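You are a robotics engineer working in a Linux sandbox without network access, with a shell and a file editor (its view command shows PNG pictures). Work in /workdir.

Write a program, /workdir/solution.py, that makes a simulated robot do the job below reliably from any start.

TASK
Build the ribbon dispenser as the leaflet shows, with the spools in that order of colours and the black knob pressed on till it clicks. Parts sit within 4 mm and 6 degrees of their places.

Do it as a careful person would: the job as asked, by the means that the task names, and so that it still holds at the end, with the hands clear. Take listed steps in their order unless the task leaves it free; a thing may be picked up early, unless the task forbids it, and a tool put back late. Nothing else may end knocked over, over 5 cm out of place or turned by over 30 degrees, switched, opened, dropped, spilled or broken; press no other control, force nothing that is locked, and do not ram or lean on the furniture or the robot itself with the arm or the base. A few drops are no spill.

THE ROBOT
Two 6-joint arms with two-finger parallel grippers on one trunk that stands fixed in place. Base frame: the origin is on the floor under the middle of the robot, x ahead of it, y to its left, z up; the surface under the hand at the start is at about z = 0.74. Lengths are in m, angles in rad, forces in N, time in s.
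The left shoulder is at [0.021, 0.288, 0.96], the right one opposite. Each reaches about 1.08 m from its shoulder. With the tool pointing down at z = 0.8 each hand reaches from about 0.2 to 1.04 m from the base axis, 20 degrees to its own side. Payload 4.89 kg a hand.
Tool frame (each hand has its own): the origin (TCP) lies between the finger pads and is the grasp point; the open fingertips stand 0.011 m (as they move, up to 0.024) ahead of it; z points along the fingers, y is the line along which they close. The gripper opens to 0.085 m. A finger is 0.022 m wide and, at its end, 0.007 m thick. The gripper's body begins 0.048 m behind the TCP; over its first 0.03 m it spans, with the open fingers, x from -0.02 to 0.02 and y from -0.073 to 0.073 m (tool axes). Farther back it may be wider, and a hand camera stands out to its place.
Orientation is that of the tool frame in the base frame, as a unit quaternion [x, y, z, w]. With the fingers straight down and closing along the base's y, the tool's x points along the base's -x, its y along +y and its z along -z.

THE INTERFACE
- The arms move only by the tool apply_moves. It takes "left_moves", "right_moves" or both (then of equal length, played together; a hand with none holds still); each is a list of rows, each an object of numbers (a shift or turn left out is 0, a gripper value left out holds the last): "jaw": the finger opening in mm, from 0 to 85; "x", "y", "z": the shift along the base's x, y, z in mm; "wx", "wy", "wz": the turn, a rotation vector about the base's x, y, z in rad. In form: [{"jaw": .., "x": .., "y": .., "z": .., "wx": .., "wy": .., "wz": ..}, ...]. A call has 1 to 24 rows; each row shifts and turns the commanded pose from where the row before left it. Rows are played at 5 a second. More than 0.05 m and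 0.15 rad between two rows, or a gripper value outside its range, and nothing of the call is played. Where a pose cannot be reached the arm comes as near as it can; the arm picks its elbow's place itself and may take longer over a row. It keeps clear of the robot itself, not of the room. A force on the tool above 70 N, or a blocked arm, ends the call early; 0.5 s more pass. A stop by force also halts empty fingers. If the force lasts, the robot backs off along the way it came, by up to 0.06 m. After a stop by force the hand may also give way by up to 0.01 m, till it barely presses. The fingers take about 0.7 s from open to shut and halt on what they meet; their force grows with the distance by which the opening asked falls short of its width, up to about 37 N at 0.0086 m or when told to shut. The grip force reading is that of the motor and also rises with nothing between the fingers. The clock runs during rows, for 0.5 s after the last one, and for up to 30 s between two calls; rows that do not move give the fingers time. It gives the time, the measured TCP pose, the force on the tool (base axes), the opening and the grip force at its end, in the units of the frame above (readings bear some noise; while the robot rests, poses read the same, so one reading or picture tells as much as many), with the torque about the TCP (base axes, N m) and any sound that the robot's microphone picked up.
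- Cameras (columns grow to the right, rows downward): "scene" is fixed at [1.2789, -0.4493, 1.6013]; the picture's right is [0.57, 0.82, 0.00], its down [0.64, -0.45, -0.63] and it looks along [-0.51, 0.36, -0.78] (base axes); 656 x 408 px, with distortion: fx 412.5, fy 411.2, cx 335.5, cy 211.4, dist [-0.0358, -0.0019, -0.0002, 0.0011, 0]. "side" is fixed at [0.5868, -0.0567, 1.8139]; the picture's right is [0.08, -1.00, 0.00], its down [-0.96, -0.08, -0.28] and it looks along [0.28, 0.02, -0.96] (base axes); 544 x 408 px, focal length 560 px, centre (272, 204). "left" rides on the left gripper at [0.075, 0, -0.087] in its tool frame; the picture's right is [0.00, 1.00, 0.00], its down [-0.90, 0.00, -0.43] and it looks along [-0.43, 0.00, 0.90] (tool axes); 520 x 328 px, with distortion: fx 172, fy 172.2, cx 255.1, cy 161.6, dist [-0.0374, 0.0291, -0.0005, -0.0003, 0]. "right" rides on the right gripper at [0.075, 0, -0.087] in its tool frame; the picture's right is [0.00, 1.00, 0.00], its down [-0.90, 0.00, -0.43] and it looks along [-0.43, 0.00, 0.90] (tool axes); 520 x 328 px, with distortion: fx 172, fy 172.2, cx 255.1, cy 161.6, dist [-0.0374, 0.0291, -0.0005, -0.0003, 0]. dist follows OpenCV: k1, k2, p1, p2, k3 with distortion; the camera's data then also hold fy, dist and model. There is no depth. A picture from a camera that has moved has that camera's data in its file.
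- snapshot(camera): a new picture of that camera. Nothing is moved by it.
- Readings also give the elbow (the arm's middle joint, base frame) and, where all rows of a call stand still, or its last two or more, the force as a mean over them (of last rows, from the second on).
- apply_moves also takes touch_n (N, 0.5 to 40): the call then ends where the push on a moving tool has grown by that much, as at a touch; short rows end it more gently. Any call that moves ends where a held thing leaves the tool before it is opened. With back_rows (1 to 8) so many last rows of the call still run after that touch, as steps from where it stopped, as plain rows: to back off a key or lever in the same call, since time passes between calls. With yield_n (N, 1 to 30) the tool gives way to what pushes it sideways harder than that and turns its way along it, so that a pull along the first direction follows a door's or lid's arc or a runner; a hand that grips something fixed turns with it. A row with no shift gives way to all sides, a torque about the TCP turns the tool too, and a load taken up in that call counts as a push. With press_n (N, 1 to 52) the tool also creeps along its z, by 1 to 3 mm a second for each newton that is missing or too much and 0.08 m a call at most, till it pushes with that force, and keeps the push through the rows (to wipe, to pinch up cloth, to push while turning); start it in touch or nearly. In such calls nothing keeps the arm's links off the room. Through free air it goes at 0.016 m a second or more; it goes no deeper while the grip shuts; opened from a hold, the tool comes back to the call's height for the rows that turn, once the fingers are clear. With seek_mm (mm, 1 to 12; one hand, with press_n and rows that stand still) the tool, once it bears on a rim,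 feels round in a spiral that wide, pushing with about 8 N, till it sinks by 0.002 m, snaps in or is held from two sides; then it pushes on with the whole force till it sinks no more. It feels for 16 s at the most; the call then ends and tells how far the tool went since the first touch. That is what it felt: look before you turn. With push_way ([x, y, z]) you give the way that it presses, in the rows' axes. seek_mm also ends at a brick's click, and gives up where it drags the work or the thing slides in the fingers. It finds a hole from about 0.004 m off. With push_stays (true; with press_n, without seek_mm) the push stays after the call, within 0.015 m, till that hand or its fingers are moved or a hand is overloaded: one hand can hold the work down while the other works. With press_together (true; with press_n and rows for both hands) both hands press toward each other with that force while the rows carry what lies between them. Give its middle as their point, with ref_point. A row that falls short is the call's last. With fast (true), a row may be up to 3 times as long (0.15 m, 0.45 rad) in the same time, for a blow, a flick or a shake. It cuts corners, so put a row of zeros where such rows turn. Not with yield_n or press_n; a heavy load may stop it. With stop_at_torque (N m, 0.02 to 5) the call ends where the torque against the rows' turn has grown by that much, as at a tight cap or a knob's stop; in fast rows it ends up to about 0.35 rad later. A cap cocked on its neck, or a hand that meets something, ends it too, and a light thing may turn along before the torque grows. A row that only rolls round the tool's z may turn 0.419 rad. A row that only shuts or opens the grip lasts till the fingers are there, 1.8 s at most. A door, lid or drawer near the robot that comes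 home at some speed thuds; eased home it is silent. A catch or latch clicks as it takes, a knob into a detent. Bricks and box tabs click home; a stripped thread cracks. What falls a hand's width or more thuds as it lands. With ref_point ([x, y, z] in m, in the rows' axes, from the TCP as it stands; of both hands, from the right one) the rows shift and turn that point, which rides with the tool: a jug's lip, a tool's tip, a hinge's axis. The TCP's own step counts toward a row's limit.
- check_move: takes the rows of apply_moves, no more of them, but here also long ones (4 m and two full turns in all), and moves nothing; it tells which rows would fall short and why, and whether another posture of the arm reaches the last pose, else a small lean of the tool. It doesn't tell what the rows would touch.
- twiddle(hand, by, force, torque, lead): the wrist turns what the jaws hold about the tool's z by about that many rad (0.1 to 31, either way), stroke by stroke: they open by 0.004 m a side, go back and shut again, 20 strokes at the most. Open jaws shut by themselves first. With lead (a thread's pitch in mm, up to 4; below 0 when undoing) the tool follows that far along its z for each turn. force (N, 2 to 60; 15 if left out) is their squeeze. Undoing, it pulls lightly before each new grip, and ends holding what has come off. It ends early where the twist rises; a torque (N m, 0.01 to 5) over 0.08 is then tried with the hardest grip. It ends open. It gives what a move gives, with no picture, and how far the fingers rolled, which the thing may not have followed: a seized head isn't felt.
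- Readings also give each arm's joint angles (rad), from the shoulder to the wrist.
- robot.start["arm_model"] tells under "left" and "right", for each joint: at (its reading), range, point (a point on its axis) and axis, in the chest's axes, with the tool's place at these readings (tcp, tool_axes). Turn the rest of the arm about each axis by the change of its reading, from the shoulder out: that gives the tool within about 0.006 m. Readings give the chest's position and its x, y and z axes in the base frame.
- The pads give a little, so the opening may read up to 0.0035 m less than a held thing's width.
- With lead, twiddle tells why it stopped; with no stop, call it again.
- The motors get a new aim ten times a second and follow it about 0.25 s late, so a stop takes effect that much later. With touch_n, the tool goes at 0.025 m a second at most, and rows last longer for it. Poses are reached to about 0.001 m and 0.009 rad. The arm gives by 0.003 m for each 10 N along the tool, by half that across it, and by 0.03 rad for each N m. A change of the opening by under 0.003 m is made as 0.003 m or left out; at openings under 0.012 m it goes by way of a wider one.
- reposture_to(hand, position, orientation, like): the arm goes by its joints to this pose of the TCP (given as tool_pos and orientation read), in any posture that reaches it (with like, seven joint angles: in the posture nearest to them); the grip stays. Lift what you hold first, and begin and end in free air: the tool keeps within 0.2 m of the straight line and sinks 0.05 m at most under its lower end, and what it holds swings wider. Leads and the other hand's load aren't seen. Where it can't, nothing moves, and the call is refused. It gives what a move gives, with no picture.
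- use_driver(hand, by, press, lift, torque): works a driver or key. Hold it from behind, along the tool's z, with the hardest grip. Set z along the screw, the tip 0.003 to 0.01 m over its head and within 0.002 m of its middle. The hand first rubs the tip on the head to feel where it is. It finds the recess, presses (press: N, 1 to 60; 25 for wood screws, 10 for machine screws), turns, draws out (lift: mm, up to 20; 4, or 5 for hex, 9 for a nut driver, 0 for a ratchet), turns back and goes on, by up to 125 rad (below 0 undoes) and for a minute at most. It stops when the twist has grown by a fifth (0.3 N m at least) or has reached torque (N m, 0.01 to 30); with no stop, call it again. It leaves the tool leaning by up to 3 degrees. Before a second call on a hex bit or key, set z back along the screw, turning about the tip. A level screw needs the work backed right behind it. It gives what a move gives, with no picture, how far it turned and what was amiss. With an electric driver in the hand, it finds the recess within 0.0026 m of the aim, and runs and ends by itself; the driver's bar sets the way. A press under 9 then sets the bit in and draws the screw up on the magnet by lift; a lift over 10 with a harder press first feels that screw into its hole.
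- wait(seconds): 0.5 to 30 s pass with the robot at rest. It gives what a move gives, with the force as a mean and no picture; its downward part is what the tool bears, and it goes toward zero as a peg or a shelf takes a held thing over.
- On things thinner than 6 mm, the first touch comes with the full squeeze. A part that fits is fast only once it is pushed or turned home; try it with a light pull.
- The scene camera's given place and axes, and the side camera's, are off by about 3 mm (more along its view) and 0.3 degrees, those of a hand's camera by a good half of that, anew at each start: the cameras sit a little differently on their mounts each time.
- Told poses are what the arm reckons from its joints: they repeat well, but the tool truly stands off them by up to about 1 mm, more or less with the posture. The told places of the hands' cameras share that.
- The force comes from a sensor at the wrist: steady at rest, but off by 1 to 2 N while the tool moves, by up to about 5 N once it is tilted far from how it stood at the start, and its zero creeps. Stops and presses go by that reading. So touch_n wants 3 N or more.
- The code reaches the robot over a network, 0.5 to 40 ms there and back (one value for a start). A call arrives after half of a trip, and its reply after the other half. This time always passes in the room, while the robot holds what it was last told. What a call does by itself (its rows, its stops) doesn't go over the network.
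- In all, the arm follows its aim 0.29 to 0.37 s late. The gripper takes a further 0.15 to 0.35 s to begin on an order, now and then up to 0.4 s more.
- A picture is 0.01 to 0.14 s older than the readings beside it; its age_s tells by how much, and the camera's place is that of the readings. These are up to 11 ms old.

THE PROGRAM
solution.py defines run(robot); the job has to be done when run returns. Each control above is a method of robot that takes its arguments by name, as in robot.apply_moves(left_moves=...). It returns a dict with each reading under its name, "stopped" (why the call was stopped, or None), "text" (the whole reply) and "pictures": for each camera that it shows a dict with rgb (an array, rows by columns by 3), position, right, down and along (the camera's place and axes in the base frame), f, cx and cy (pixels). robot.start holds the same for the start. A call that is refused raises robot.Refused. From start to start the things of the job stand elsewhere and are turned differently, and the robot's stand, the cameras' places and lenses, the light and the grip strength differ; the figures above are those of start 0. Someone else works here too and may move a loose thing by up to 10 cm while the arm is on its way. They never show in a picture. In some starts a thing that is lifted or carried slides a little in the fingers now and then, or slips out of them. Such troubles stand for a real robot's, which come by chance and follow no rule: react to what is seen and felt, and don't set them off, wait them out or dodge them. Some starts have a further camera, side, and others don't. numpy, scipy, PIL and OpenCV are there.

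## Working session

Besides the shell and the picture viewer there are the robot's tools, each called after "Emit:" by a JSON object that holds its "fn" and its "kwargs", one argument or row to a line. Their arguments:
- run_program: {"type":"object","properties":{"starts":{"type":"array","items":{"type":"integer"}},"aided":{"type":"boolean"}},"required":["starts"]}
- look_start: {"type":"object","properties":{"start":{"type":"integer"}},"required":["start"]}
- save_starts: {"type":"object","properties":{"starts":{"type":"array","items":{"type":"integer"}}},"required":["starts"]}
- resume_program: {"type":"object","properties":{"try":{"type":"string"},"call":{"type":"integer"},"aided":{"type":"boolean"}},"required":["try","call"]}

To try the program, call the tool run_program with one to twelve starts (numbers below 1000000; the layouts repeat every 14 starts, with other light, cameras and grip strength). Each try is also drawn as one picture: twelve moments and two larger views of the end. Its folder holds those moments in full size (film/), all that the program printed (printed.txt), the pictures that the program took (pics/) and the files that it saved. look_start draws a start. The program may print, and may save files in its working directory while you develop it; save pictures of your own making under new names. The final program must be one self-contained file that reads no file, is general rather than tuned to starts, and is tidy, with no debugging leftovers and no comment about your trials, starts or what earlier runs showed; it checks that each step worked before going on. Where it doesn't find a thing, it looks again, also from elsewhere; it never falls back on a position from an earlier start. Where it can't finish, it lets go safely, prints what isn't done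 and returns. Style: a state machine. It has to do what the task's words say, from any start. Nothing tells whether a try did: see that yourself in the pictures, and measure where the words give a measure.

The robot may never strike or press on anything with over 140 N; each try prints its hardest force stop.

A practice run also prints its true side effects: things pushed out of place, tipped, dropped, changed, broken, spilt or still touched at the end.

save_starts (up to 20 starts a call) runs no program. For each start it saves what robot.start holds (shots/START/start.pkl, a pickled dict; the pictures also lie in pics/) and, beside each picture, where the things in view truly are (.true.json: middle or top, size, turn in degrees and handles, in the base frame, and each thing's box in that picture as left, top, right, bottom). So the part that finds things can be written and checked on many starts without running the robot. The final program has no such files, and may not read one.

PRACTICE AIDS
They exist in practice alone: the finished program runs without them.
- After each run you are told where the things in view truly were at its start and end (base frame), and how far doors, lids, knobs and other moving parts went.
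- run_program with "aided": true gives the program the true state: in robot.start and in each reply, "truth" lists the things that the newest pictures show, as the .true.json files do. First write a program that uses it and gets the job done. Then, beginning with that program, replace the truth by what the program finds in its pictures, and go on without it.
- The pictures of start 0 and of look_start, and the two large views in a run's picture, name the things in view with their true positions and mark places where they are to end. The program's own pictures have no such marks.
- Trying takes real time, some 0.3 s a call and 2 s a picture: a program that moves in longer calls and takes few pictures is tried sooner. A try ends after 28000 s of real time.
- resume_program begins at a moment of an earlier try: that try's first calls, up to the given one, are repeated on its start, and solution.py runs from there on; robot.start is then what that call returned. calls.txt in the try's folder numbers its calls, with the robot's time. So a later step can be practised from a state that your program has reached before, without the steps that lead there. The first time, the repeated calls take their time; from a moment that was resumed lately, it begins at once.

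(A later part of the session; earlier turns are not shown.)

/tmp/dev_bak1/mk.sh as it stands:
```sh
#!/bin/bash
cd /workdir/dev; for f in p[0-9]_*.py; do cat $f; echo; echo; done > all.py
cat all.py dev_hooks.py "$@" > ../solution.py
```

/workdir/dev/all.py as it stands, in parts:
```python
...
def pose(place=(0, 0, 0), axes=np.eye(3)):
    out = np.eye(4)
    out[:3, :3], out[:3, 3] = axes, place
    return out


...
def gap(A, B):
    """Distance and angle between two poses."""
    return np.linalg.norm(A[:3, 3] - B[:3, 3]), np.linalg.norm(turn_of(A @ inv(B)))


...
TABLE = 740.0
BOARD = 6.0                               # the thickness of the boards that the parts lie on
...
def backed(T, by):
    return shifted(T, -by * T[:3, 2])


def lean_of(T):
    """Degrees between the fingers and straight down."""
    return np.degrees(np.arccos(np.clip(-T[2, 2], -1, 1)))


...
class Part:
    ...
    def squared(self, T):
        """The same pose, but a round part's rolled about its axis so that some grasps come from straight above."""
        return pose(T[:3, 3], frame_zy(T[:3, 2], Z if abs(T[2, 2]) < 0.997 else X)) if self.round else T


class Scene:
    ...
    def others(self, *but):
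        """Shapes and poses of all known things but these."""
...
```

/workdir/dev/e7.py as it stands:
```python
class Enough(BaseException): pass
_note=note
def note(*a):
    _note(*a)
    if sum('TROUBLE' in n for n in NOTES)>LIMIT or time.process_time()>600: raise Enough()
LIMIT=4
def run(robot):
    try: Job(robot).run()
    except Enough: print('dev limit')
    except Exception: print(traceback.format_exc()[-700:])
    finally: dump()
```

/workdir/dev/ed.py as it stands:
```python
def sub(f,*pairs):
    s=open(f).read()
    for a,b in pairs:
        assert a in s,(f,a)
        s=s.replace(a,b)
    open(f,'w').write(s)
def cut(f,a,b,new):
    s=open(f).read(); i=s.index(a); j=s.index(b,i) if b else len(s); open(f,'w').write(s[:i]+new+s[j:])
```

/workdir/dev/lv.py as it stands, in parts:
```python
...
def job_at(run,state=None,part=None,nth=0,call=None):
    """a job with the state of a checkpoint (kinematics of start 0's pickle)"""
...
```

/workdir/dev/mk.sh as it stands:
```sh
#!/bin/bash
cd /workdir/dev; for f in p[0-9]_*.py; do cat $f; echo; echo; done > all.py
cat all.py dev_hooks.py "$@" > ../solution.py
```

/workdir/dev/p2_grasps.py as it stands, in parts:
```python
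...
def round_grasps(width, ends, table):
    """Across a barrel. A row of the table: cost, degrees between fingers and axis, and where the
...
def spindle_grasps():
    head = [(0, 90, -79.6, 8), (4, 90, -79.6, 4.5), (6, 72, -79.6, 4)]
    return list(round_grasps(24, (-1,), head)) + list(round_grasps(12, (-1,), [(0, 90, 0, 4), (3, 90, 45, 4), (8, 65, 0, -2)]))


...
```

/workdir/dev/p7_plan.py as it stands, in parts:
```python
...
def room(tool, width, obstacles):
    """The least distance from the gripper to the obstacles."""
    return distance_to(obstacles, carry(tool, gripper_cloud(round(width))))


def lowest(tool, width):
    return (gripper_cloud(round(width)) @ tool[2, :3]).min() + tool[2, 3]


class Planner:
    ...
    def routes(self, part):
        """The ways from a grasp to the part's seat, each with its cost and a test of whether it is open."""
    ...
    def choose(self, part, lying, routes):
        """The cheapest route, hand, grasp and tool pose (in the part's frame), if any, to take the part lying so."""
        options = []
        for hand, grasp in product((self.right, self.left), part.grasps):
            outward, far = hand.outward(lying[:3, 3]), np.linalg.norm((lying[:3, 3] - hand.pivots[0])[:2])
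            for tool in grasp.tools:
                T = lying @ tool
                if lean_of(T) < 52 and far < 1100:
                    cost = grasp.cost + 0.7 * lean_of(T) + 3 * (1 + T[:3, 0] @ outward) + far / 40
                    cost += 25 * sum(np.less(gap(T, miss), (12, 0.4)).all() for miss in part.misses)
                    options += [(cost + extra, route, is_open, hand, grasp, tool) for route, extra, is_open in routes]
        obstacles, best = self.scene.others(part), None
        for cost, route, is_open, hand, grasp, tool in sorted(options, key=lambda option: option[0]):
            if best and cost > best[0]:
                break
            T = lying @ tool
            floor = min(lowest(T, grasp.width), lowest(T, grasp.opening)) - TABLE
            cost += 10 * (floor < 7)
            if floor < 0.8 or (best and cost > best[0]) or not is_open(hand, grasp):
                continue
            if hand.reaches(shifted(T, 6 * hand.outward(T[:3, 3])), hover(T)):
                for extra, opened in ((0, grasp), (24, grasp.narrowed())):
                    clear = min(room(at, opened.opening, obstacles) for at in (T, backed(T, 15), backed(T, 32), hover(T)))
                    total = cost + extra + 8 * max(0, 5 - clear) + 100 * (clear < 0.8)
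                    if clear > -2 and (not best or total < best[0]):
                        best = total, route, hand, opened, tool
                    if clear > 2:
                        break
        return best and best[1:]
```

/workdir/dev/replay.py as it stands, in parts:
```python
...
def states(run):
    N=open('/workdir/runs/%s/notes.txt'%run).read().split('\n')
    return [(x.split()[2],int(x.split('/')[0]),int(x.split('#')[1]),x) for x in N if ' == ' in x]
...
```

View /workdir/v/a.png

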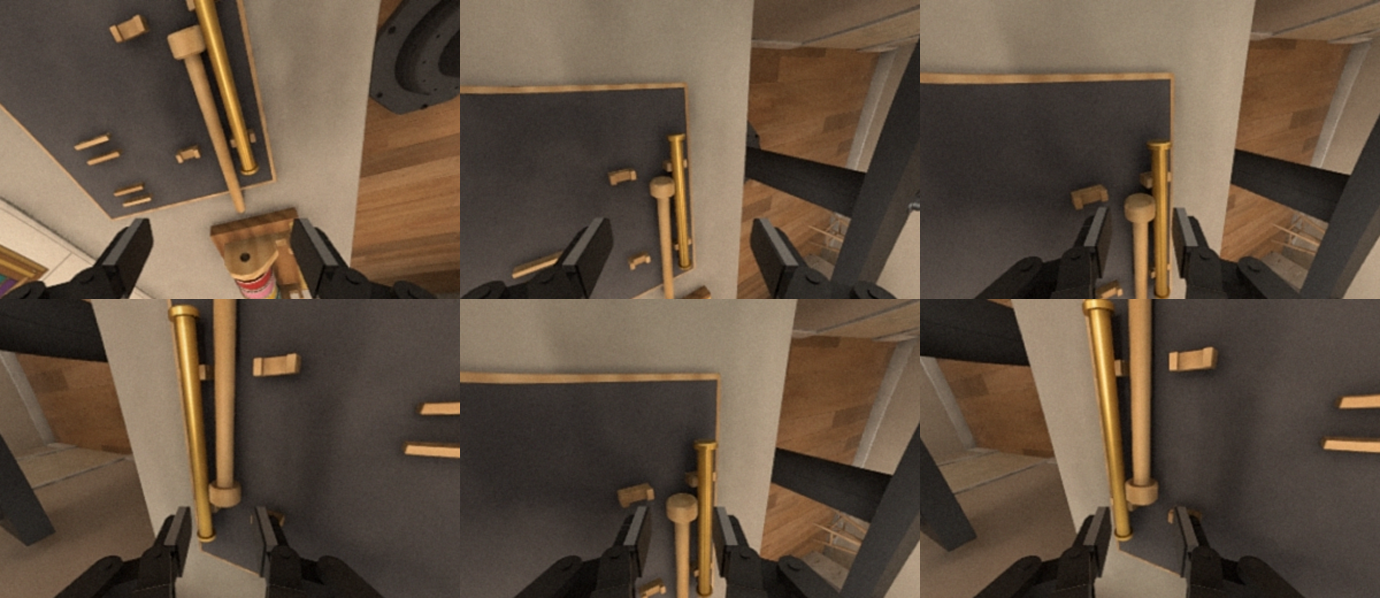

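```bash
cd /workdir/dev && cat > t20.py <<'E'
from t11 import *
from replay import states
run=sys.argv[1]; word=sys.argv[2]
for s in [s for s in states(run) if s[0]=='TAKE' and word in s[3]][int(sys.argv[3]):int(sys.argv[4])]:
    job=job_at(run,'TAKE',call=s[2]); k=job.part; k.pose=k.squared(k.pose); p=job.plan; t0=time.process_time()
    c=p.choose(k,k.pose,p.routes(k))
    if not c: print('NOWAY'); continue
    route,hand,g,tool=c; T=k.pose@tool; obs=job.scene.others(k)
    print(s[2],len(k.misses),route,hand.name,g.width,g.opening,'lean %.0f'%lean_of(T),T[:3,3],T[:3,2]*10,'floor %.1f'%(lowest(T,g.opening)-TABLE),'part %.1f'%(k.shape.lowest(k.pose)-TABLE),'clear %.1f'%min(room(at,g.opening,obs) for at in (T, backed(T, 15), backed(T, 32))),'%.0fs'%(time.process_time()-t0))
E
./py t20.py 015_start117 spindle 1 5
python3 - <<'E'
from ed import *
sub('p7_plan.py',
("""                    cost += 25 * sum(np.less(gap(T, miss), (12, 0.4)).all() for miss in part.misses)
""","""                    cost += 45 * sum(gap(T, miss)[0] < 15 and T[:3, 2] @ miss[:3, 2] > 0.92 for miss in part.misses)
"""),
("""        obstacles, best = self.scene.others(part), None
""","""        obstacles, best = self.scene.others(part), None
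        ground = np.clip(part.shape.lowest(lying) - TABLE, 0, BOARD)
"""),
("if floor < 0.8 or (best","if floor < ground + 0.8 or (best"))
E
./mk.sh e9.py; echo; ./py t20.py 015_start117 spindle 1 5; ./py t11.py
```

```text
520 0 fit right 24 40 lean 30 [ 773.8 -293.1  775. ] [-5.  -0.1 -8.7] floor 1.2 part 4.5 clear -0.3 7s
557 1 fit right 24 40 lean 30 [ 771.3 -292.5  776.8] [-5.  -0.1 -8.7] floor 2.6 part 5.9 clear 0.4 7s
595 2 fit right 24 40 lean 30 [ 770.4 -292.5  775.2] [-5.  -0.1 -8.7] floor 1.4 part 5.1 clear -0.1 9s
630 3 fit right 24 40 lean 30 [ 763.2 -291.9  774.9] [-5.   0.  -8.7] floor 0.9 part 5.4 clear -1.2 8s

NOWAY
557 1 lay down right 12 20 lean 15 [ 770.7 -212.7  776. ] [-2.6 -0.3 -9.6] floor 7.6 part 5.9 clear -1.3 6s
595 2 lay down right 12 20 lean 15 [ 769.7 -212.7  774.8] [-2.6 -0.3 -9.7] floor 6.4 part 5.1 clear -0.7 7s
NOWAY
100 left cheek [-67.6  -8.6  11.8] up [-9.8  1.9 -0.2] ['handl w62 lean10'] 1s
101 spool 4 [-146.3  -15.8   -9.8] up [ 0.5  0.1 10. ] ['handl w52 lean3'] 1s
101 spindle [187.8  14.7  -6.5] up [10.  -0.8  0.5] ['fitr w24 lean3'] 0s
101 guide bar [104.2 -39.5 -10.2] up [ 9.9 -1.6 -0.1] ['fitr w12 lean0'] 1s
102 right cheek [154.7  32.6 -10.9] up [-9.6 -0.1  2.8] ['handr w62 lean17'] 1s
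103 right cheek [129.9 -54.1  21.2] up [-0.1  3.8 -9.2] ['lay r w12 lean1 topple', 'handr w62 lean14'] 4s
104 left cheek [-14.2  69.8   1.3] up [ 9.2 -3.8 -0.3] ['lay r w62 lean4', 'handr w62 lean14'] 5s
104 spool 3 [-132.9  240.3   -9.9] up [ 0.1  0.  10. ] ['handl w52 lean26'] 5s
104 spindle [242.3  41.1  -3.7] up [10.   0.1  0.5] ['fitr w24 lean3'] 0s
105 spool 3 [-345.   105.3   -2.8] up [-0. -0. 10.] ['handl w52 lean0'] 0s
105 spindle [200.4  26.8  -4.7] up [10.  -0.   0.4] ['lay r w12 lean2', 'fitr w24 lean0'] 4s
105 knob [104.4 217.4  -4.5] up [10.  -0.4 -0.5] ['lay r w25 lean47', 'fitl w25 lean25'] 6s
106 spool 3 [-16.9 -82.5   1.1] up [ 3.6 -2.   9.1] ['handl w52 lean1'] 1s
106 spindle [195.   17.3  -6. ] up [10.   0.6  0.4] ['fitr w24 lean3'] 0s
106 knob [-41.4  89.1  -9.7] up [ -0.2  -0.1 -10. ] ['lay l w25 lean1', 'lay l w25 lean45', 'fitl w25 lean0'] 9s
107 left cheek [ 3.4 89.1 23.6] up [  0.  -10.    0.1] ['lay r w12 lean6 topple', 'handl w62 lean0'] 7s
108 spool 4 [-127.1   32.6    4. ] up [10.  -0.   0.3] ['fitl w52 lean15'] 1s
108 spindle [204.9  24.   -6. ] up [10.  -0.3  0.5] ['fitr w24 lean3'] 0s
108 knob [ 83.2 127.9  -7. ] up [-8.1 -5.9  0.2] ['lay r w25 lean1', 'fitl w25 lean15'] 2s
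108 guide bar [208.3   0.2   1.5] up [9.6 2.6 1.4] ['fitr w12 lean8'] 0s
109 left cheek [207.4 136.6  -0.7] up [-0.  0. 10.] ['fitr w12 lean0'] 1s
109 spool 5 [-108.6   11.9    3.7] up [ 6.2 -1.4  7.8] ['fitl w52 lean26'] 1s
110 spool 2 [-154.9    5.4   -8.3] up [ 0.3  0.2 10. ] ['handl w52 lean2'] 0s
110 spool 5 [-306.3  120.6   -2.9] up [-1.9  0.2  9.8] ['handl w52 lean1'] 0s
110 spindle [213.9 -18.4  -4.9] up [10.  -0.7  0.4] ['lay r w12 lean2', 'fitr w24 lean0'] 5s
111 left cheek [195.1  74.5  -0.8] up [ 0.   0.1 10. ] ['fitr w12 lean0'] 1s
111 spool 5 [-228.    46.3   -2.4] up [ 0.2  0.  10. ] ['handl w52 lean1'] 0s
111 knob [115.4 132.6  -8.4] up [ 0.1 -0.3 10. ] ['fitl w25 lean46'] 1s
111 knob [  5.7 201.3  -4.6] up [10.   0.  -0.5] ['lay r w25 lean42', 'fitl w25 lean15'] 8s
```

```bash
cd /workdir/dev && python3 - <<'E'
from ed import *
sub('p2_grasps.py',
("""    return list(round_grasps(24, (-1,), head)) + list(round_grasps(12, (-1,), [(0, 90, 0, 4), (3, 90, 45, 4), (8, 65, 0, -2)]))
""","""    shaft = [(0, 90, 0, 4), (3, 90, 45, 4), (6, 90, 70, 4), (6, 90, -35, 4), (8, 65, 0, -2)]
    return list(round_grasps(24, (-1,), head)) + list(round_grasps(12, (-1,), shaft))
"""))
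E
./mk.sh e9.py; ./py t20.py 015_start117 spindle 1 5
for s in 113 120; do echo "-- $s"; grep -v -e settle -e "^[0-9/]* base " ../runs/015_start$s/notes.txt | grep -B14 -A2 -e "does not go" -e "spool 4 is not"  | cut -c1-150; done
```

```text
520 0 lay down right 12 28 lean 2 [ 771.8 -143.1  772.1] [ -0.   -0.4 -10. ] floor 7.8 part 4.5 clear 17.0 2s
557 1 lay down right 12 28 lean 3 [ 768.9 -142.6  773.6] [ -0.   -0.4 -10. ] floor 9.3 part 5.9 clear 17.2 2s
595 2 lay down right 12 28 lean 2 [ 767.9 -142.6  772.7] [ -0.   -0.4 -10. ] floor 8.4 part 5.1 clear 17.0 2s
630 3 lay down right 12 28 lean 2 [ 763.1 -141.9  773. ] [ -0.   -0.4 -10. ] floor 8.7 part 5.4 clear 17.0 2s
-- 113
804/138 == INSPECT spindle #517
817/138 confirm guide bar s0.81 w0.67 t1.0 n453 at [ 716.2 -255.6  760.7] v165 d [-0.6 -0.1 -0.8] [-0.3 -0.   0.3]
817/139 confirm spindle s0.84 w0.65 t1.0 n640 at [ 785.1 -178.4  755.1] v165 d [ 0.5 -0.1 -1.8] [-1.4 -0.1 -0.3]
817/139 == TAKE spindle #523
817/139 choose fit right
819/139 spindle s0.94 w0.81 n231 at [ 785.3 -177.2  755.1] v166 d [ 0.2  1.2 -0. ] [ 1.3  0.1 -0.3]
821/139 spindle s0.87 w0.72 n426 at [ 785.1 -177.   755.1] v167 d [-0.2  0.2  0.1] [-0.2 -0.   0. ]
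827/139 closed spindle 23.6 [0.1 0.3 0.3] [-0.5  0.8 -0.2] lean 2
828/139 == FIT spindle #533
833/143 held spindle s0.68 w0.23 t1.0 n249 at [ 780.5 -174.1  783.9] v169 d [ 0.3 -3.2 -0.7] [-1.9  0.  -0.1]
841/148 held spindle s0.70 w0.42 t1.0 n259 at [ 775.6 -164.2  787.2] v171 d [-0.4  0.4 -0.5] [-0. -0. -0.]
861/148 push 6 104.9 [  -2.2 -104.9    2. ] [ 0.1 -0.1 -0.5]
862/148 push 8 103.2 [  -1.4 -103.2    2.3] [-0.1 -0.1 -0.6]
864/148 push 8 101.2 [  -1.8 -101.2    1.5] [-0.3  0.3 -0.5]
865/148 TROUBLE the spindle does not go into its place
865/148 == RECOVER spindle #557
885/149 == SURVEY spindle #566
--
902/173   found base s0.65 w0.55 t0.9 n4524 at [764.2  15.7 760.2] v178
902/174 == AUDIT spindle #581
934/176 confirm base s0.62 w0.57 t0.8 n4046 at [764.4  15.8 759.7] v181 d [ 0.2  0.1 -0.5] [0.1 0.1 0. ]
934/176 confirm left cheek s0.70 w0.60 t0.9 n270 at [766.9  86.4 760.4] v181 d [0.7 0.2 0.8] [ 0.2 -1.  -0.1]
934/176 confirm right cheek s0.83 w0.82 t1.0 n417 at [764.3 -54.7 760.7] v181 d [ 0.2 -0.1  1. ] [-0.7 -1.5 -0.1]
934/176 confirm spool 1 s0.65 w0.50 t0.9 n471 at [781.6  67.  785.6] v181 d [-0.7 -1.  -0.3] [-1.6 -0.2 -0.6]
934/177 confirm spool 2 s0.57 w0.51 t0.9 n448 at [781.7  42.3 784. ] v181 d [-0.2  0.5 -1.9] [ 1.1 -0.1  1.3]
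934/177 confirm spool 3 s0.61 w0.52 t0.8 n452 at [781.1  16.  785.6] v181 d [-0.4  0.4 -0.4] [0.3 0.  0.2]
934/177 confirm spool 4 s0.47 w0.42 t0.7 n351 at [780.2 -11.5 785.9] v181 d [-1.  -0.9 -0. ] [-1.2  2.9  0.4]
934/178 confirm spool 5 s0.51 w0.46 t1.0 n454 at [781.2 -36.2 784.8] v181 d [ 0.4  0.6 -1.2] [ 1.5 -0.   0.2]
934/178 == NEXT spindle #587
934/178 == INSPECT spool 4 #587
947/178 confirm spindle s0.69 w0.64 t1.0 n475 at [875.    8.4 750. ] v184 d [ 1.  -0.6 -0.9] [  0.5 -11.2   0.9]
947/178 confirm spool 4 s0.49 w0.46 t0.8 n369 at [779.8  -9.2 786.4] v184 d [-1.3  1.4  0.5] [ 3.2 -0.4  2.2]
947/186 TROUBLE the spool 4 is not where it was
947/186 == RECOVER spool 4 #593
959/186 == SURVEY spool 4 #594
-- 120
586/180 push 8 0.2 [-0.1 -0.1  0.2] [ 0.5 -0.5  1.4]
588/180 == CHECK spool 3 #347
588/180 confirm left cheek s0.92 w0.91 t1.0 n228 at [765.1  66.1 759.3] v108 d [-0.1 -0.1  0.2] [-0.  -0.2  0.2]
588/180 confirm right cheek s0.84 w0.70 t1.0 n284 at [767.4 -74.6 759.8] v108 d [0.2 0.  0.9] [ 0.4 -0.8  0.3]
588/180 confirm spool 1 s0.71 w0.61 t0.8 n299 at [781.6  47.5 785. ] v108 d [ 0.  -0.9 -0.5] [-1.5 -0.   1.6]
588/181 confirm spool 2 s0.75 w0.62 t0.8 n340 at [781.8  22.4 785. ] v108 d [-0.1  0.1 -0.4] [-0.6 -0.   0.8]
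588/181 confirm spool 3 s0.70 w0.63 t0.8 n396 at [783.2  -3.5 785. ] v108 d [ 0.8  0.5 -0.4] [ 0.3  0.  -0.3]
588/181 == NEXT spool 3 #349
588/181 == INSPECT spool 4 #349
600/181 confirm spool 4 s0.95 w0.93 t0.9 n1015 at [758.8 238.6 755.8] v111 d [ 0.5  0.2 -0.3] [-0.1  0.1  0.1]
600/181 == TAKE spool 4 #356
600/181 choose hand over left
603/181 spool 4 s0.96 w0.92 n337 at [758.8 238.5 756.2] v112 d [ 0.  -0.1  0.4] [ 0.   0.6 -0. ]
604/181 spool 4 s0.49 w0.26 n342 at [758.7 238.5 756.5] v113 d [-0.1  0.   0.3] [0.  0.1 0. ]
604/181 TROUBLE the spool 4 is not where it was
604/181 == RECOVER spool 4 #360
608/181 == SURVEY spool 4 #362
```

```bash
cd /workdir/dev; ls; wc -l p*.py dev_hooks.py e7.py e9.py; cat mk.sh; nproc
```

```text
all.py
base.py
bench.py
dev_hooks.py
e1.py
e2.py
e3.py
e4.py
e5.py
e6.py
e7.py
e8.py
e9.py
ed.py
lv.py
mk.sh
mkck.py
models_dev.py
mont.py
old
p0_geom.py
p1_parts.py
p2_grasps.py
p3_vision.py
p4_hand.py
p5_find.py
p6_scene.py
p7_plan.py
p8_job.py
py
replay.py
sim_plan.py
t1.py
t10.py
t11.py
t12.py
t13.py
t14.py
t15.py
t16.py
t17.py
t18.py
t19.py
t2.py
t20.py
t3.py
t4.py
t5.py
t6.py
t7.py
t8.py
t9.py
tf.py
vt.py
xb.py
   190 p0_geom.py
   139 p1_parts.py
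    77 p2_grasps.py
   175 p3_vision.py
   152 p4_hand.py
   212 p5_find.py
   256 p6_scene.py
   264 p7_plan.py
   460 p8_job.py
    71 dev_hooks.py
    11 e7.py
    23 e9.py
  2030 total
#!/bin/bash
cd /workdir/dev; for f in p[0-9]_*.py; do cat $f; echo; echo; done > all.py
cat all.py dev_hooks.py "$@" > ../solution.py
2
```

```bash
cd /workdir/dev; cat p0_geom.py p1_parts.py p2_grasps.py
```

```text
"""Builds the ribbon dispenser from its kit, as the leaflet shows.

The hand cameras find the parts by fitting their edge models. The base is slid to where both hands reach it and
serves to calibrate the cameras. Each part is then taken, passed on or turned over if need be, measured in the
fingers, fitted by touch and checked by sight. Job is the state machine. Lengths are in mm.
"""
from collections import Counter
from copy import copy
from enum import Enum
from functools import cached_property, lru_cache
from itertools import combinations, islice, product

import cv2
import numpy as np
from scipy.linalg import eigvalsh
from scipy.optimize import linear_sum_assignment
from scipy.spatial import ConvexHull
from scipy.spatial.transform import Rotation

X, Y, Z = np.eye(3)
rad = np.radians
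DOWN = np.diag([-1.0, 1.0, -1.0])


# ---------------------------------------------------------------- poses (4 x 4, lengths in mm)

def unit(v):
    return np.asarray(v, float) / max(np.linalg.norm(v), 1e-9)


def turn(vector):
    return cv2.Rodrigues(np.asarray(vector, float))[0]


def turn_of(matrix):
    return cv2.Rodrigues(np.ascontiguousarray(matrix[:3, :3]))[0][:, 0]


def pose(place=(0, 0, 0), axes=np.eye(3)):
    out = np.eye(4)
    out[:3, :3], out[:3, 3] = axes, place
    return out


def inv(T):
    return pose(-T[:3, :3].T @ T[:3, 3], T[:3, :3].T)


def carry(T, points):
    return np.asarray(points, float) @ T[:3, :3].T + T[:3, 3]


def shifted(T, by):
    return pose(T[:3, 3] + by, T[:3, :3])


def frame_zy(z, y):
    """Axes with this z, and y as near to the given one as can be."""
    z = unit(z)
    x = unit(np.cross(y, z))
    return np.stack([x, np.cross(z, x), z], 1)


def heading(angle):
    return np.array([np.cos(angle), np.sin(angle), 0.0])


def bearing(v):
    return np.arctan2(v[1], v[0])


def wrap(angle):
    return (angle + np.pi) % (2 * np.pi) - np.pi


def angle_between(a, b):
    return np.arccos(np.clip(unit(a) @ unit(b), -1, 1))


def gap(A, B):
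    """Distance and angle between two poses."""
    return np.linalg.norm(A[:3, 3] - B[:3, 3]), np.linalg.norm(turn_of(A @ inv(B)))


def spread_directions(count):
    z = 1 - (2 * np.arange(count) + 1) / count
    return np.array([np.sqrt(1 - h * h) * heading(2.39996 * k) + h * Z for k, h in enumerate(z)])


SIGHTS = spread_directions(240)


# ---------------------------------------------------------------- shapes

class Shape:
    """Edges to look for in pictures, convex solids that hide them, and marks that show the thing's colour."""

    def __init__(self, marks=(), spacing=2.0):
        self.marks, self.spacing = np.array(marks, float), spacing
        self.points, self.ways = np.zeros((0, 3)), np.zeros((0, 3))
        self.barrels, self.solids, self.radius = [], [], 0.0

    def edge(self, a, b):
        a, b = np.asarray(a, float), np.asarray(b, float)
        length = np.linalg.norm(b - a)
        count = max(1, int((length - 2) / self.spacing))
        margin = min(0.5, 1.2 / length)
        share = margin + (1 - 2 * margin) * (np.arange(count) + 0.5) / count
        self.points = np.vstack([self.points, a + share[:, None] * (b - a)])
        self.ways = np.vstack([self.ways, np.tile((b - a) / length, (count, 1))])

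    def loop(self, corners):
        for a, b in zip(corners, np.roll(corners, -1, 0)):
            self.edge(a, b)

    def ring(self, middle, axis, radius):
        u, v, _ = frame_zy(axis, np.roll(axis, 1)).T
        at = np.linspace(0, 2 * np.pi, max(16, int(8 * radius / self.spacing)), endpoint=False)[:, None]
        self.points = np.vstack([self.points, middle + radius * (np.cos(at) * u + np.sin(at) * v)])
        self.ways = np.vstack([self.ways, np.cos(at) * v - np.sin(at) * u])

    def solid(self, corners):
        corners = np.asarray(corners, float)
        planes = np.unique(ConvexHull(corners).equations.round(6), axis=0)
        self.solids.append((planes, corners))
        self.radius = max(self.radius, np.linalg.norm(corners, axis=1).max())

    def block(self, low, high):
        self.solid([(x, y, z) for x in (low[0], high[0]) for y in (low[1], high[1]) for z in (low[2], high[2])])

    def barrel(self, z0, z1, radius, rims=True):
        """A cylinder about z."""
        self.barrels.append((np.eye(4), z0, z1, radius))
        self.solid([radius * heading(a) + z * Z for a in np.arange(24) * np.pi / 12 for z in (z0, z1)])
        if rims:
            self.ring(z0 * Z, Z, radius)
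            self.ring(z1 * Z, Z, radius)

    def add(self, shape, T):
        self.points = np.vstack([self.points, carry(T, shape.points)])
        self.ways = np.vstack([self.ways, shape.ways @ T[:3, :3].T])
        self.barrels += [(T @ at, *size) for at, *size in shape.barrels]
        for _, corners in shape.solids:
            self.solid(carry(T, corners))

    def outline(self, eye):
        """All edge points and their directions, with the barrels' contours as seen from the eye."""
        points, ways = [self.points], [self.ways]
        for T, z0, z1, radius in self.barrels:
            seen_from = carry(inv(T), eye)
            reach = np.hypot(*seen_from[:2])
            if reach > 1.2 * radius:
                heights = np.linspace(z0 + 1.5, z1 - 1.5, max(2, int((z1 - z0) / self.spacing)))[:, None]
                for side in (-1, 1):
                    flank = radius * heading(bearing(seen_from) + side * np.arccos(radius / reach))
                    points.append(carry(T, flank + heights * Z))
                    ways.append(np.tile(T[:3, 2], (len(heights), 1)))
        return np.vstack(points), np.vstack(ways)

    @cached_property
    def aspects(self):
        """For each of the SIGHTS, an even sample of the edge points seen from there, and their directions."""
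        samples = []
        for eye in 400 * SIGHTS:
            points, ways = self.outline(eye)
            seen = np.flatnonzero(~self.hides(eye, points, -0.4))
            seen = seen[np.linspace(0, len(seen) - 1, 56).astype(int)] if len(seen) else np.zeros(56, int)
            samples.append((points[seen], ways[seen]))
        return np.array(samples).swapaxes(0, 1)

    def distance(self, points):
        """About how far the nearest of the points lies outside the solids."""
        return min((points @ planes[:, :3].T + planes[:, 3]).max(1).min(initial=99) for planes, _ in self.solids)

    def lowest(self, T):
        return min(carry(T, corners)[:, 2].min() for _, corners in self.solids)

    def hides(self, eye, points, grow):
        """Which of the points the solids, grown by that much, hide from the eye."""
        hidden, rays = np.zeros(len(points), bool), eye - points
        passing = points + rays * np.clip(-(points * rays).sum(1) / (rays * rays).sum(1), 0, 1)[:, None]
        near = np.flatnonzero(np.linalg.norm(passing, axis=1) < self.radius + 2 * abs(grow))
        for planes, _ in self.solids if len(near) else ():
            start = points[near] @ planes[:, :3].T + planes[:, 3] - grow
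            slope = (eye @ planes[:, :3].T + planes[:, 3] - grow) - start
            cut = -start / np.where(np.abs(slope) < 1e-9, 1e-9, slope)
            enters = np.where(slope < 0, cut, 0).max(1).clip(0)
            leaves = np.where(slope >= 0, cut, 1).min(1).clip(None, 1)
            hidden[near] |= enters < leaves
        return hidden
# ---------------------------------------------------------------- the kit
# The base's frame lies on its top face: x along it to the right, y away from the ruler strip.

PLATE = np.array([96.0, 57.0, 20.0])      # half length, half width, thickness
MORTISE = np.array([70.4, 0.7, 0.0])      # the middle of the right one
AXLE = np.array([0.0, 17.1, 26.3])        # the middle of the spindle's line
NOTCH = np.array([0.0, -29.2, 18.0])      # the middle of the guide bar
PITCH = 26.2                              # from spool to spool
RAILS = 24.2                              # half the width over the cradle's rails
LAST_PUSH = 57.0                          # how much of its way the spindle goes let go, guided by the bores
ALONG_AXLE = frame_zy(X, Y)
TABLE = 740.0
BOARD = 6.0                               # the thickness of the boards that the parts lie on


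def base_shape():
    shape = Shape(list(product((-85, -45, 0, 45, 85), (-35, -14, 50), (0,))))
    long, wide, thick = PLATE
    shape.block((-long, -wide, -thick), (long, wide, 0))
    shape.loop([(-long, -wide, 0), (long, -wide, 0), (long, wide, 0), (-long, wide, 0)])
    shape.loop([(-90.6, -44.9, 0.4), (90.6, -44.9, 0.4), (90.6, -56.6, 0.4), (-90.6, -56.6, 0.4)])
    for side in (-1, 1):
        shape.loop([MORTISE * [side, 1, 1] + (6.35 * a, 20.45 * b, 0) for a, b in ((-1, -1), (1, -1), (1, 1), (-1, 1))])
        rail = [(AXLE[1] + side * y, z) for y, z in ((RAILS, 0), (RAILS, 7.8), (19.7, 7.8), (11, 0))]
        shape.solid([(x, y, z) for x in (-63.4, 63.4) for y, z in rail])
        for y, z in rail[:3]:
            shape.edge((-63.4, y, z), (63.4, y, z))
        for x in (-63.4, 63.4):
            shape.loop([(x, y, z) for y, z in rail])
    for x in PITCH * (np.arange(4) - 1.5):
        shape.block((x - 1.5, AXLE[1] - 20, 0), (x + 1.5, AXLE[1] + 20, 11))
        for side in (-1.5, 1.5):
            shape.edge((x + side, AXLE[1] - 20, 11), (x + side, AXLE[1] + 20, 11))
    return shape


def cheek_shape():
    """x runs through it, y from the hook to the back, z up from the shoulder over the tenon."""
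    shape = Shape([(0, y, z) for y, z in ((-39, 18), (-33, 5), (-15, 8), (-14, 24), (0, 16), (0, 34), (16, 8), (16, 41),
                                          (35, 8), (34, 30), (-12, -7), (12, -7))])
    crown = [(-23.4, 24.5), (-3.9, 42.2), (10.3, 48.4), (23.3, 48.3), (36.2, 42.5), (43, 30.4)]
    rim = [(-20, 0), (-42.8, 0), (-42.8, 26), (-36.4, 26), (-36.4, 11.9), (-23.4, 11.9)] + crown + [(43, 0), (20, 0)]
    shape.solid([(x, y, z) for x in (-6, 6) for y, z in crown + [(43, 0), (-23.4, 0)]])
    shape.block((-6, -20, -14), (6, 20, 1))
    shape.block((-6, -42.8, 0), (6, -22, 11.9))
    shape.block((-6, -42.8, 0), (6, -36.4, 26))
    for x in (-6, 6):
        for a, b in zip(rim, rim[1:]):
            shape.edge((x, *a), (x, *b))
        shape.ring(np.array([x, 16.3, 26.4]), X, 6.3)
    for y, z in rim[1:7] + rim[-2:-1]:
        shape.edge((-6, y, z), (6, y, z))
    return shape


def spool_shape():
    shape = Shape([20.5 * heading(k * np.pi / 8) for k in range(16)])
    shape.barrel(9.3, 11, 26)
    shape.barrel(-11, -9.3, 26)
    shape.barrels.clear()
    shape.barrel(-9.3, 9.3, 24.1, rims=False)
    for z, radius in product((-11, 11), (12, 7.4)):
        shape.ring(z * Z, Z, radius)
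    return shape


def spindle_shape():
    """The head is at +z."""
    shape = Shape([z * Z for z in np.linspace(-82, 83, 12)])
    shape.barrel(-87, 76.4, 6, rims=False)
    shape.barrel(76.4, 90, 12)
    shape.ring(-90 * Z, Z, 3)
    return shape


def bar_shape():
    shape = Shape([z * Z for z in np.linspace(-75, 75, 12)])
    shape.barrel(-77.5, 77.5, 6, rims=False)
    shape.barrel(77.5, 81.2, 8.4)
    shape.barrel(-81.2, -77.5, 8.4)
    return shape


def knob_shape():
    """The cap is at +z, the socket at -z."""
    shape = Shape(list(product((-5, 5), repeat=3)), 1.5)
    shape.barrel(-8, 6, 12.4)
    for low, high in (((12.4, 6), (9.4, 10)), ((11, -10), (12.4, -8))):
        shape.solid([r * heading(a) + z * Z for a in np.arange(24) * np.pi / 12 for r, z in (low, high)])
    for radius, z in ((9.4, 10), (11, -10), (6.1, -10), (5.9, -10)):
        shape.ring(z * Z, Z, radius)
    return shape


def on_leaflet(right, up):
    """A point of the printed sheet. The leaflet's frame lies in the middle of its lower edge, y away from the reader."""
    return np.array([right, up * np.sin(rad(30)), up * np.cos(rad(30))])


def leaflet_shape():
    shape = Shape([on_leaflet(151.5 + right, up) for right in (-36, -18, 0, 18, 38) for up in (52, 72, 88)], 4)
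    shape.solid([on_leaflet(right, up) + Y for right in (-210, 210) for up in (0, 305)]
                + [(right, 193, 0) for right in (-210, 210)])
    shape.loop([on_leaflet(*at) for at in ((106, 40), (197, 40), (197, 94), (106, 94))])
    shape.loop([on_leaflet(*at) for at in ((-210, 2), (210, 2), (210, 300), (-210, 300))])
    shape.edge(on_leaflet(-202, 143), on_leaflet(202, 143))
    for right in (-101.3, 0, 101.3):
        shape.edge(on_leaflet(right, 10), on_leaflet(right, 275))
    return shape


def tip_ahead(width):
    """How far the fingertips stand ahead of the tool's origin at this opening."""
    return np.sqrt(57.5 ** 2 - (width / 2 - 5.7) ** 2) - 33


@lru_cache(None)
def gripper_shape(width, camera=True):
    shape = Shape()
    half, tip = width / 2, tip_ahead(width)
    links = ((11.5, ((half, tip), (half + 8, tip), (half, tip - 38), (half + 16, tip - 38))),
             (14, ((half + 2, tip - 36), (half + 16, tip - 34), (half + 32, tip - 58), (half + 26, tip - 68),
                   (half + 1, tip - 50))),
             (20, ((half + 1, tip - 39), (half + 14, tip - 42), (6, -78), (20, -82))),
             (14, ((half + 20, tip - 58), (half + 32, tip - 58), (28, -85), (66, -92))))
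    for side in (-1, 1):
        for depth, profile in links:
            shape.solid([(x, side * y, z) for x in (-depth, depth) for y, z in profile])
    shape.solid([(side * x, y, z) for side in (-1, 1) for y in (-36, 36) for x, z in ((20, -63), (37, -85), (42, -240))])
    if camera:
        shape.block((60, -17, -122), (105, 17, -87))
    return shape


@lru_cache(None)
def gripper_cloud(width):
    points = np.array([a + s * (b - a) for _, corners in gripper_shape(width).solids
                       for a, b in combinations(corners, 2) for s in np.linspace(0, 1, 9)])
    return points[np.unique((points / 3).round(), axis=0, return_index=True)[1]]
# ---------------------------------------------------------------- ways to hold the parts

def pinch(tips, way, closing, width):
    """The tool's pose with the fingertips, shut to this width, on either side of that point."""
    return pose(np.asarray(tips) - unit(way) * tip_ahead(width), frame_zy(way, closing))


def backed(T, by):
    return shifted(T, -by * T[:3, 2])


def lean_of(T):
    """Degrees between the fingers and straight down."""
    return np.degrees(np.arccos(np.clip(-T[2, 2], -1, 1)))


class Grasp:
    """Tool poses in a part's frame: one, or for a round part the same one all around its axis."""

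    def __init__(self, cost, tool, width, turns=1):
        self.cost, self.width, self.opening = cost, width, width + 16
        self.tools = [pose(axes=turn(Z * 2 * np.pi * k / turns)) @ tool for k in range(turns)]

    def narrowed(self):
        """The same with the fingers opened less, for tight places."""
        twin = copy(self)
        twin.opening -= 8
        return twin


def round_grasps(width, ends, table):
    """Across a barrel. A row of the table: cost, degrees between fingers and axis, and where the
    fingertips' leading corner is along the axis and beyond it."""
    for end, (cost, tilt, lead, beyond), side in product(ends, table, (1, -1)):
        cos, sin = np.cos(rad(tilt)), np.sin(rad(tilt))
        tips = end * lead * Z + beyond * X + 11 * (cos * X - end * sin * Z)
        if tilt or side > 0:
            yield Grasp(cost, pinch(tips, end * cos * Z + sin * X, side * Y, width), width, 24)


def base_grasps():
    return [Grasp(0, pinch((0, AXLE[1], 1.5 + 11 * abs(np.sin(lean))), turn(Y * lean) @ -Z, side * Y, 48), 48)
            for side in (1, -1) for lean in rad([0, 10, -10, 20, -20])]


def cheek_grasps():
    grasps = []
    for side, angle in product((1, -1), range(0, 360, 12)):
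        way = turn(X * rad(angle)) @ -Z
        for cost, y, z in ((0, 6, 21), (8, -13, 13), (8, 31, 15)):
            grasps.append(Grasp(cost + 10 * (side > 0), pinch((0, y, z), way, side * X, 12), 12))
    for side, face, lean, (cost, depth) in product((1, -1), (1, -1), (0, 14, -14, 27, -27), ((0, 4.2), (25, 0.5))):
        tips = (face * (depth - 11 * abs(np.sin(rad(lean)))), 12, 17.2)
        grasps.append(Grasp(cost + abs(lean) / 2, pinch(tips, turn(Z * rad(lean)) @ X * face, side * Z, 62.4), 62.4))
    return grasps


def spool_grasps():
    ends = [(cost, tilt, lead, beyond) for cost, lead in ((0, 8), (3, 3))
            for tilt, beyond in ((0, -11), (12, -7), (25, -5), (42, -2))]
    return list(round_grasps(52, (1, -1), ends + [(0, 90, 11, 9), (1, 90, 9.3, 9), (6, 65, 10, 3)]))


def spindle_grasps():
    head = [(0, 90, -79.6, 8), (4, 90, -79.6, 4.5), (6, 72, -79.6, 4)]
    shaft = [(0, 90, 0, 4), (3, 90, 45, 4), (6, 90, 70, 4), (6, 90, -35, 4), (8, 65, 0, -2)]
    return list(round_grasps(24, (-1,), head)) + list(round_grasps(12, (-1,), shaft))


def bar_grasps():
    return list(round_grasps(12, (1, -1), [(0, 90, 11, 5.5), (4, 70, 11, -0.5), (8, 90, 48, 5.5), (10, 55, 11, -5.5)]))


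def knob_grasps():
    ends = [(cost, tilt, lead, beyond) for cost, lead in ((0, 7.8), (12, 2.5))
            for tilt, beyond in ((0, -11), (12, -7), (25, -5), (45, -5.5))]
    return list(round_grasps(25, (1, -1), ends + [(0, 65, 7.5, 2), (0, 90, 7, 8), (4, 90, 7, 4)]))
```

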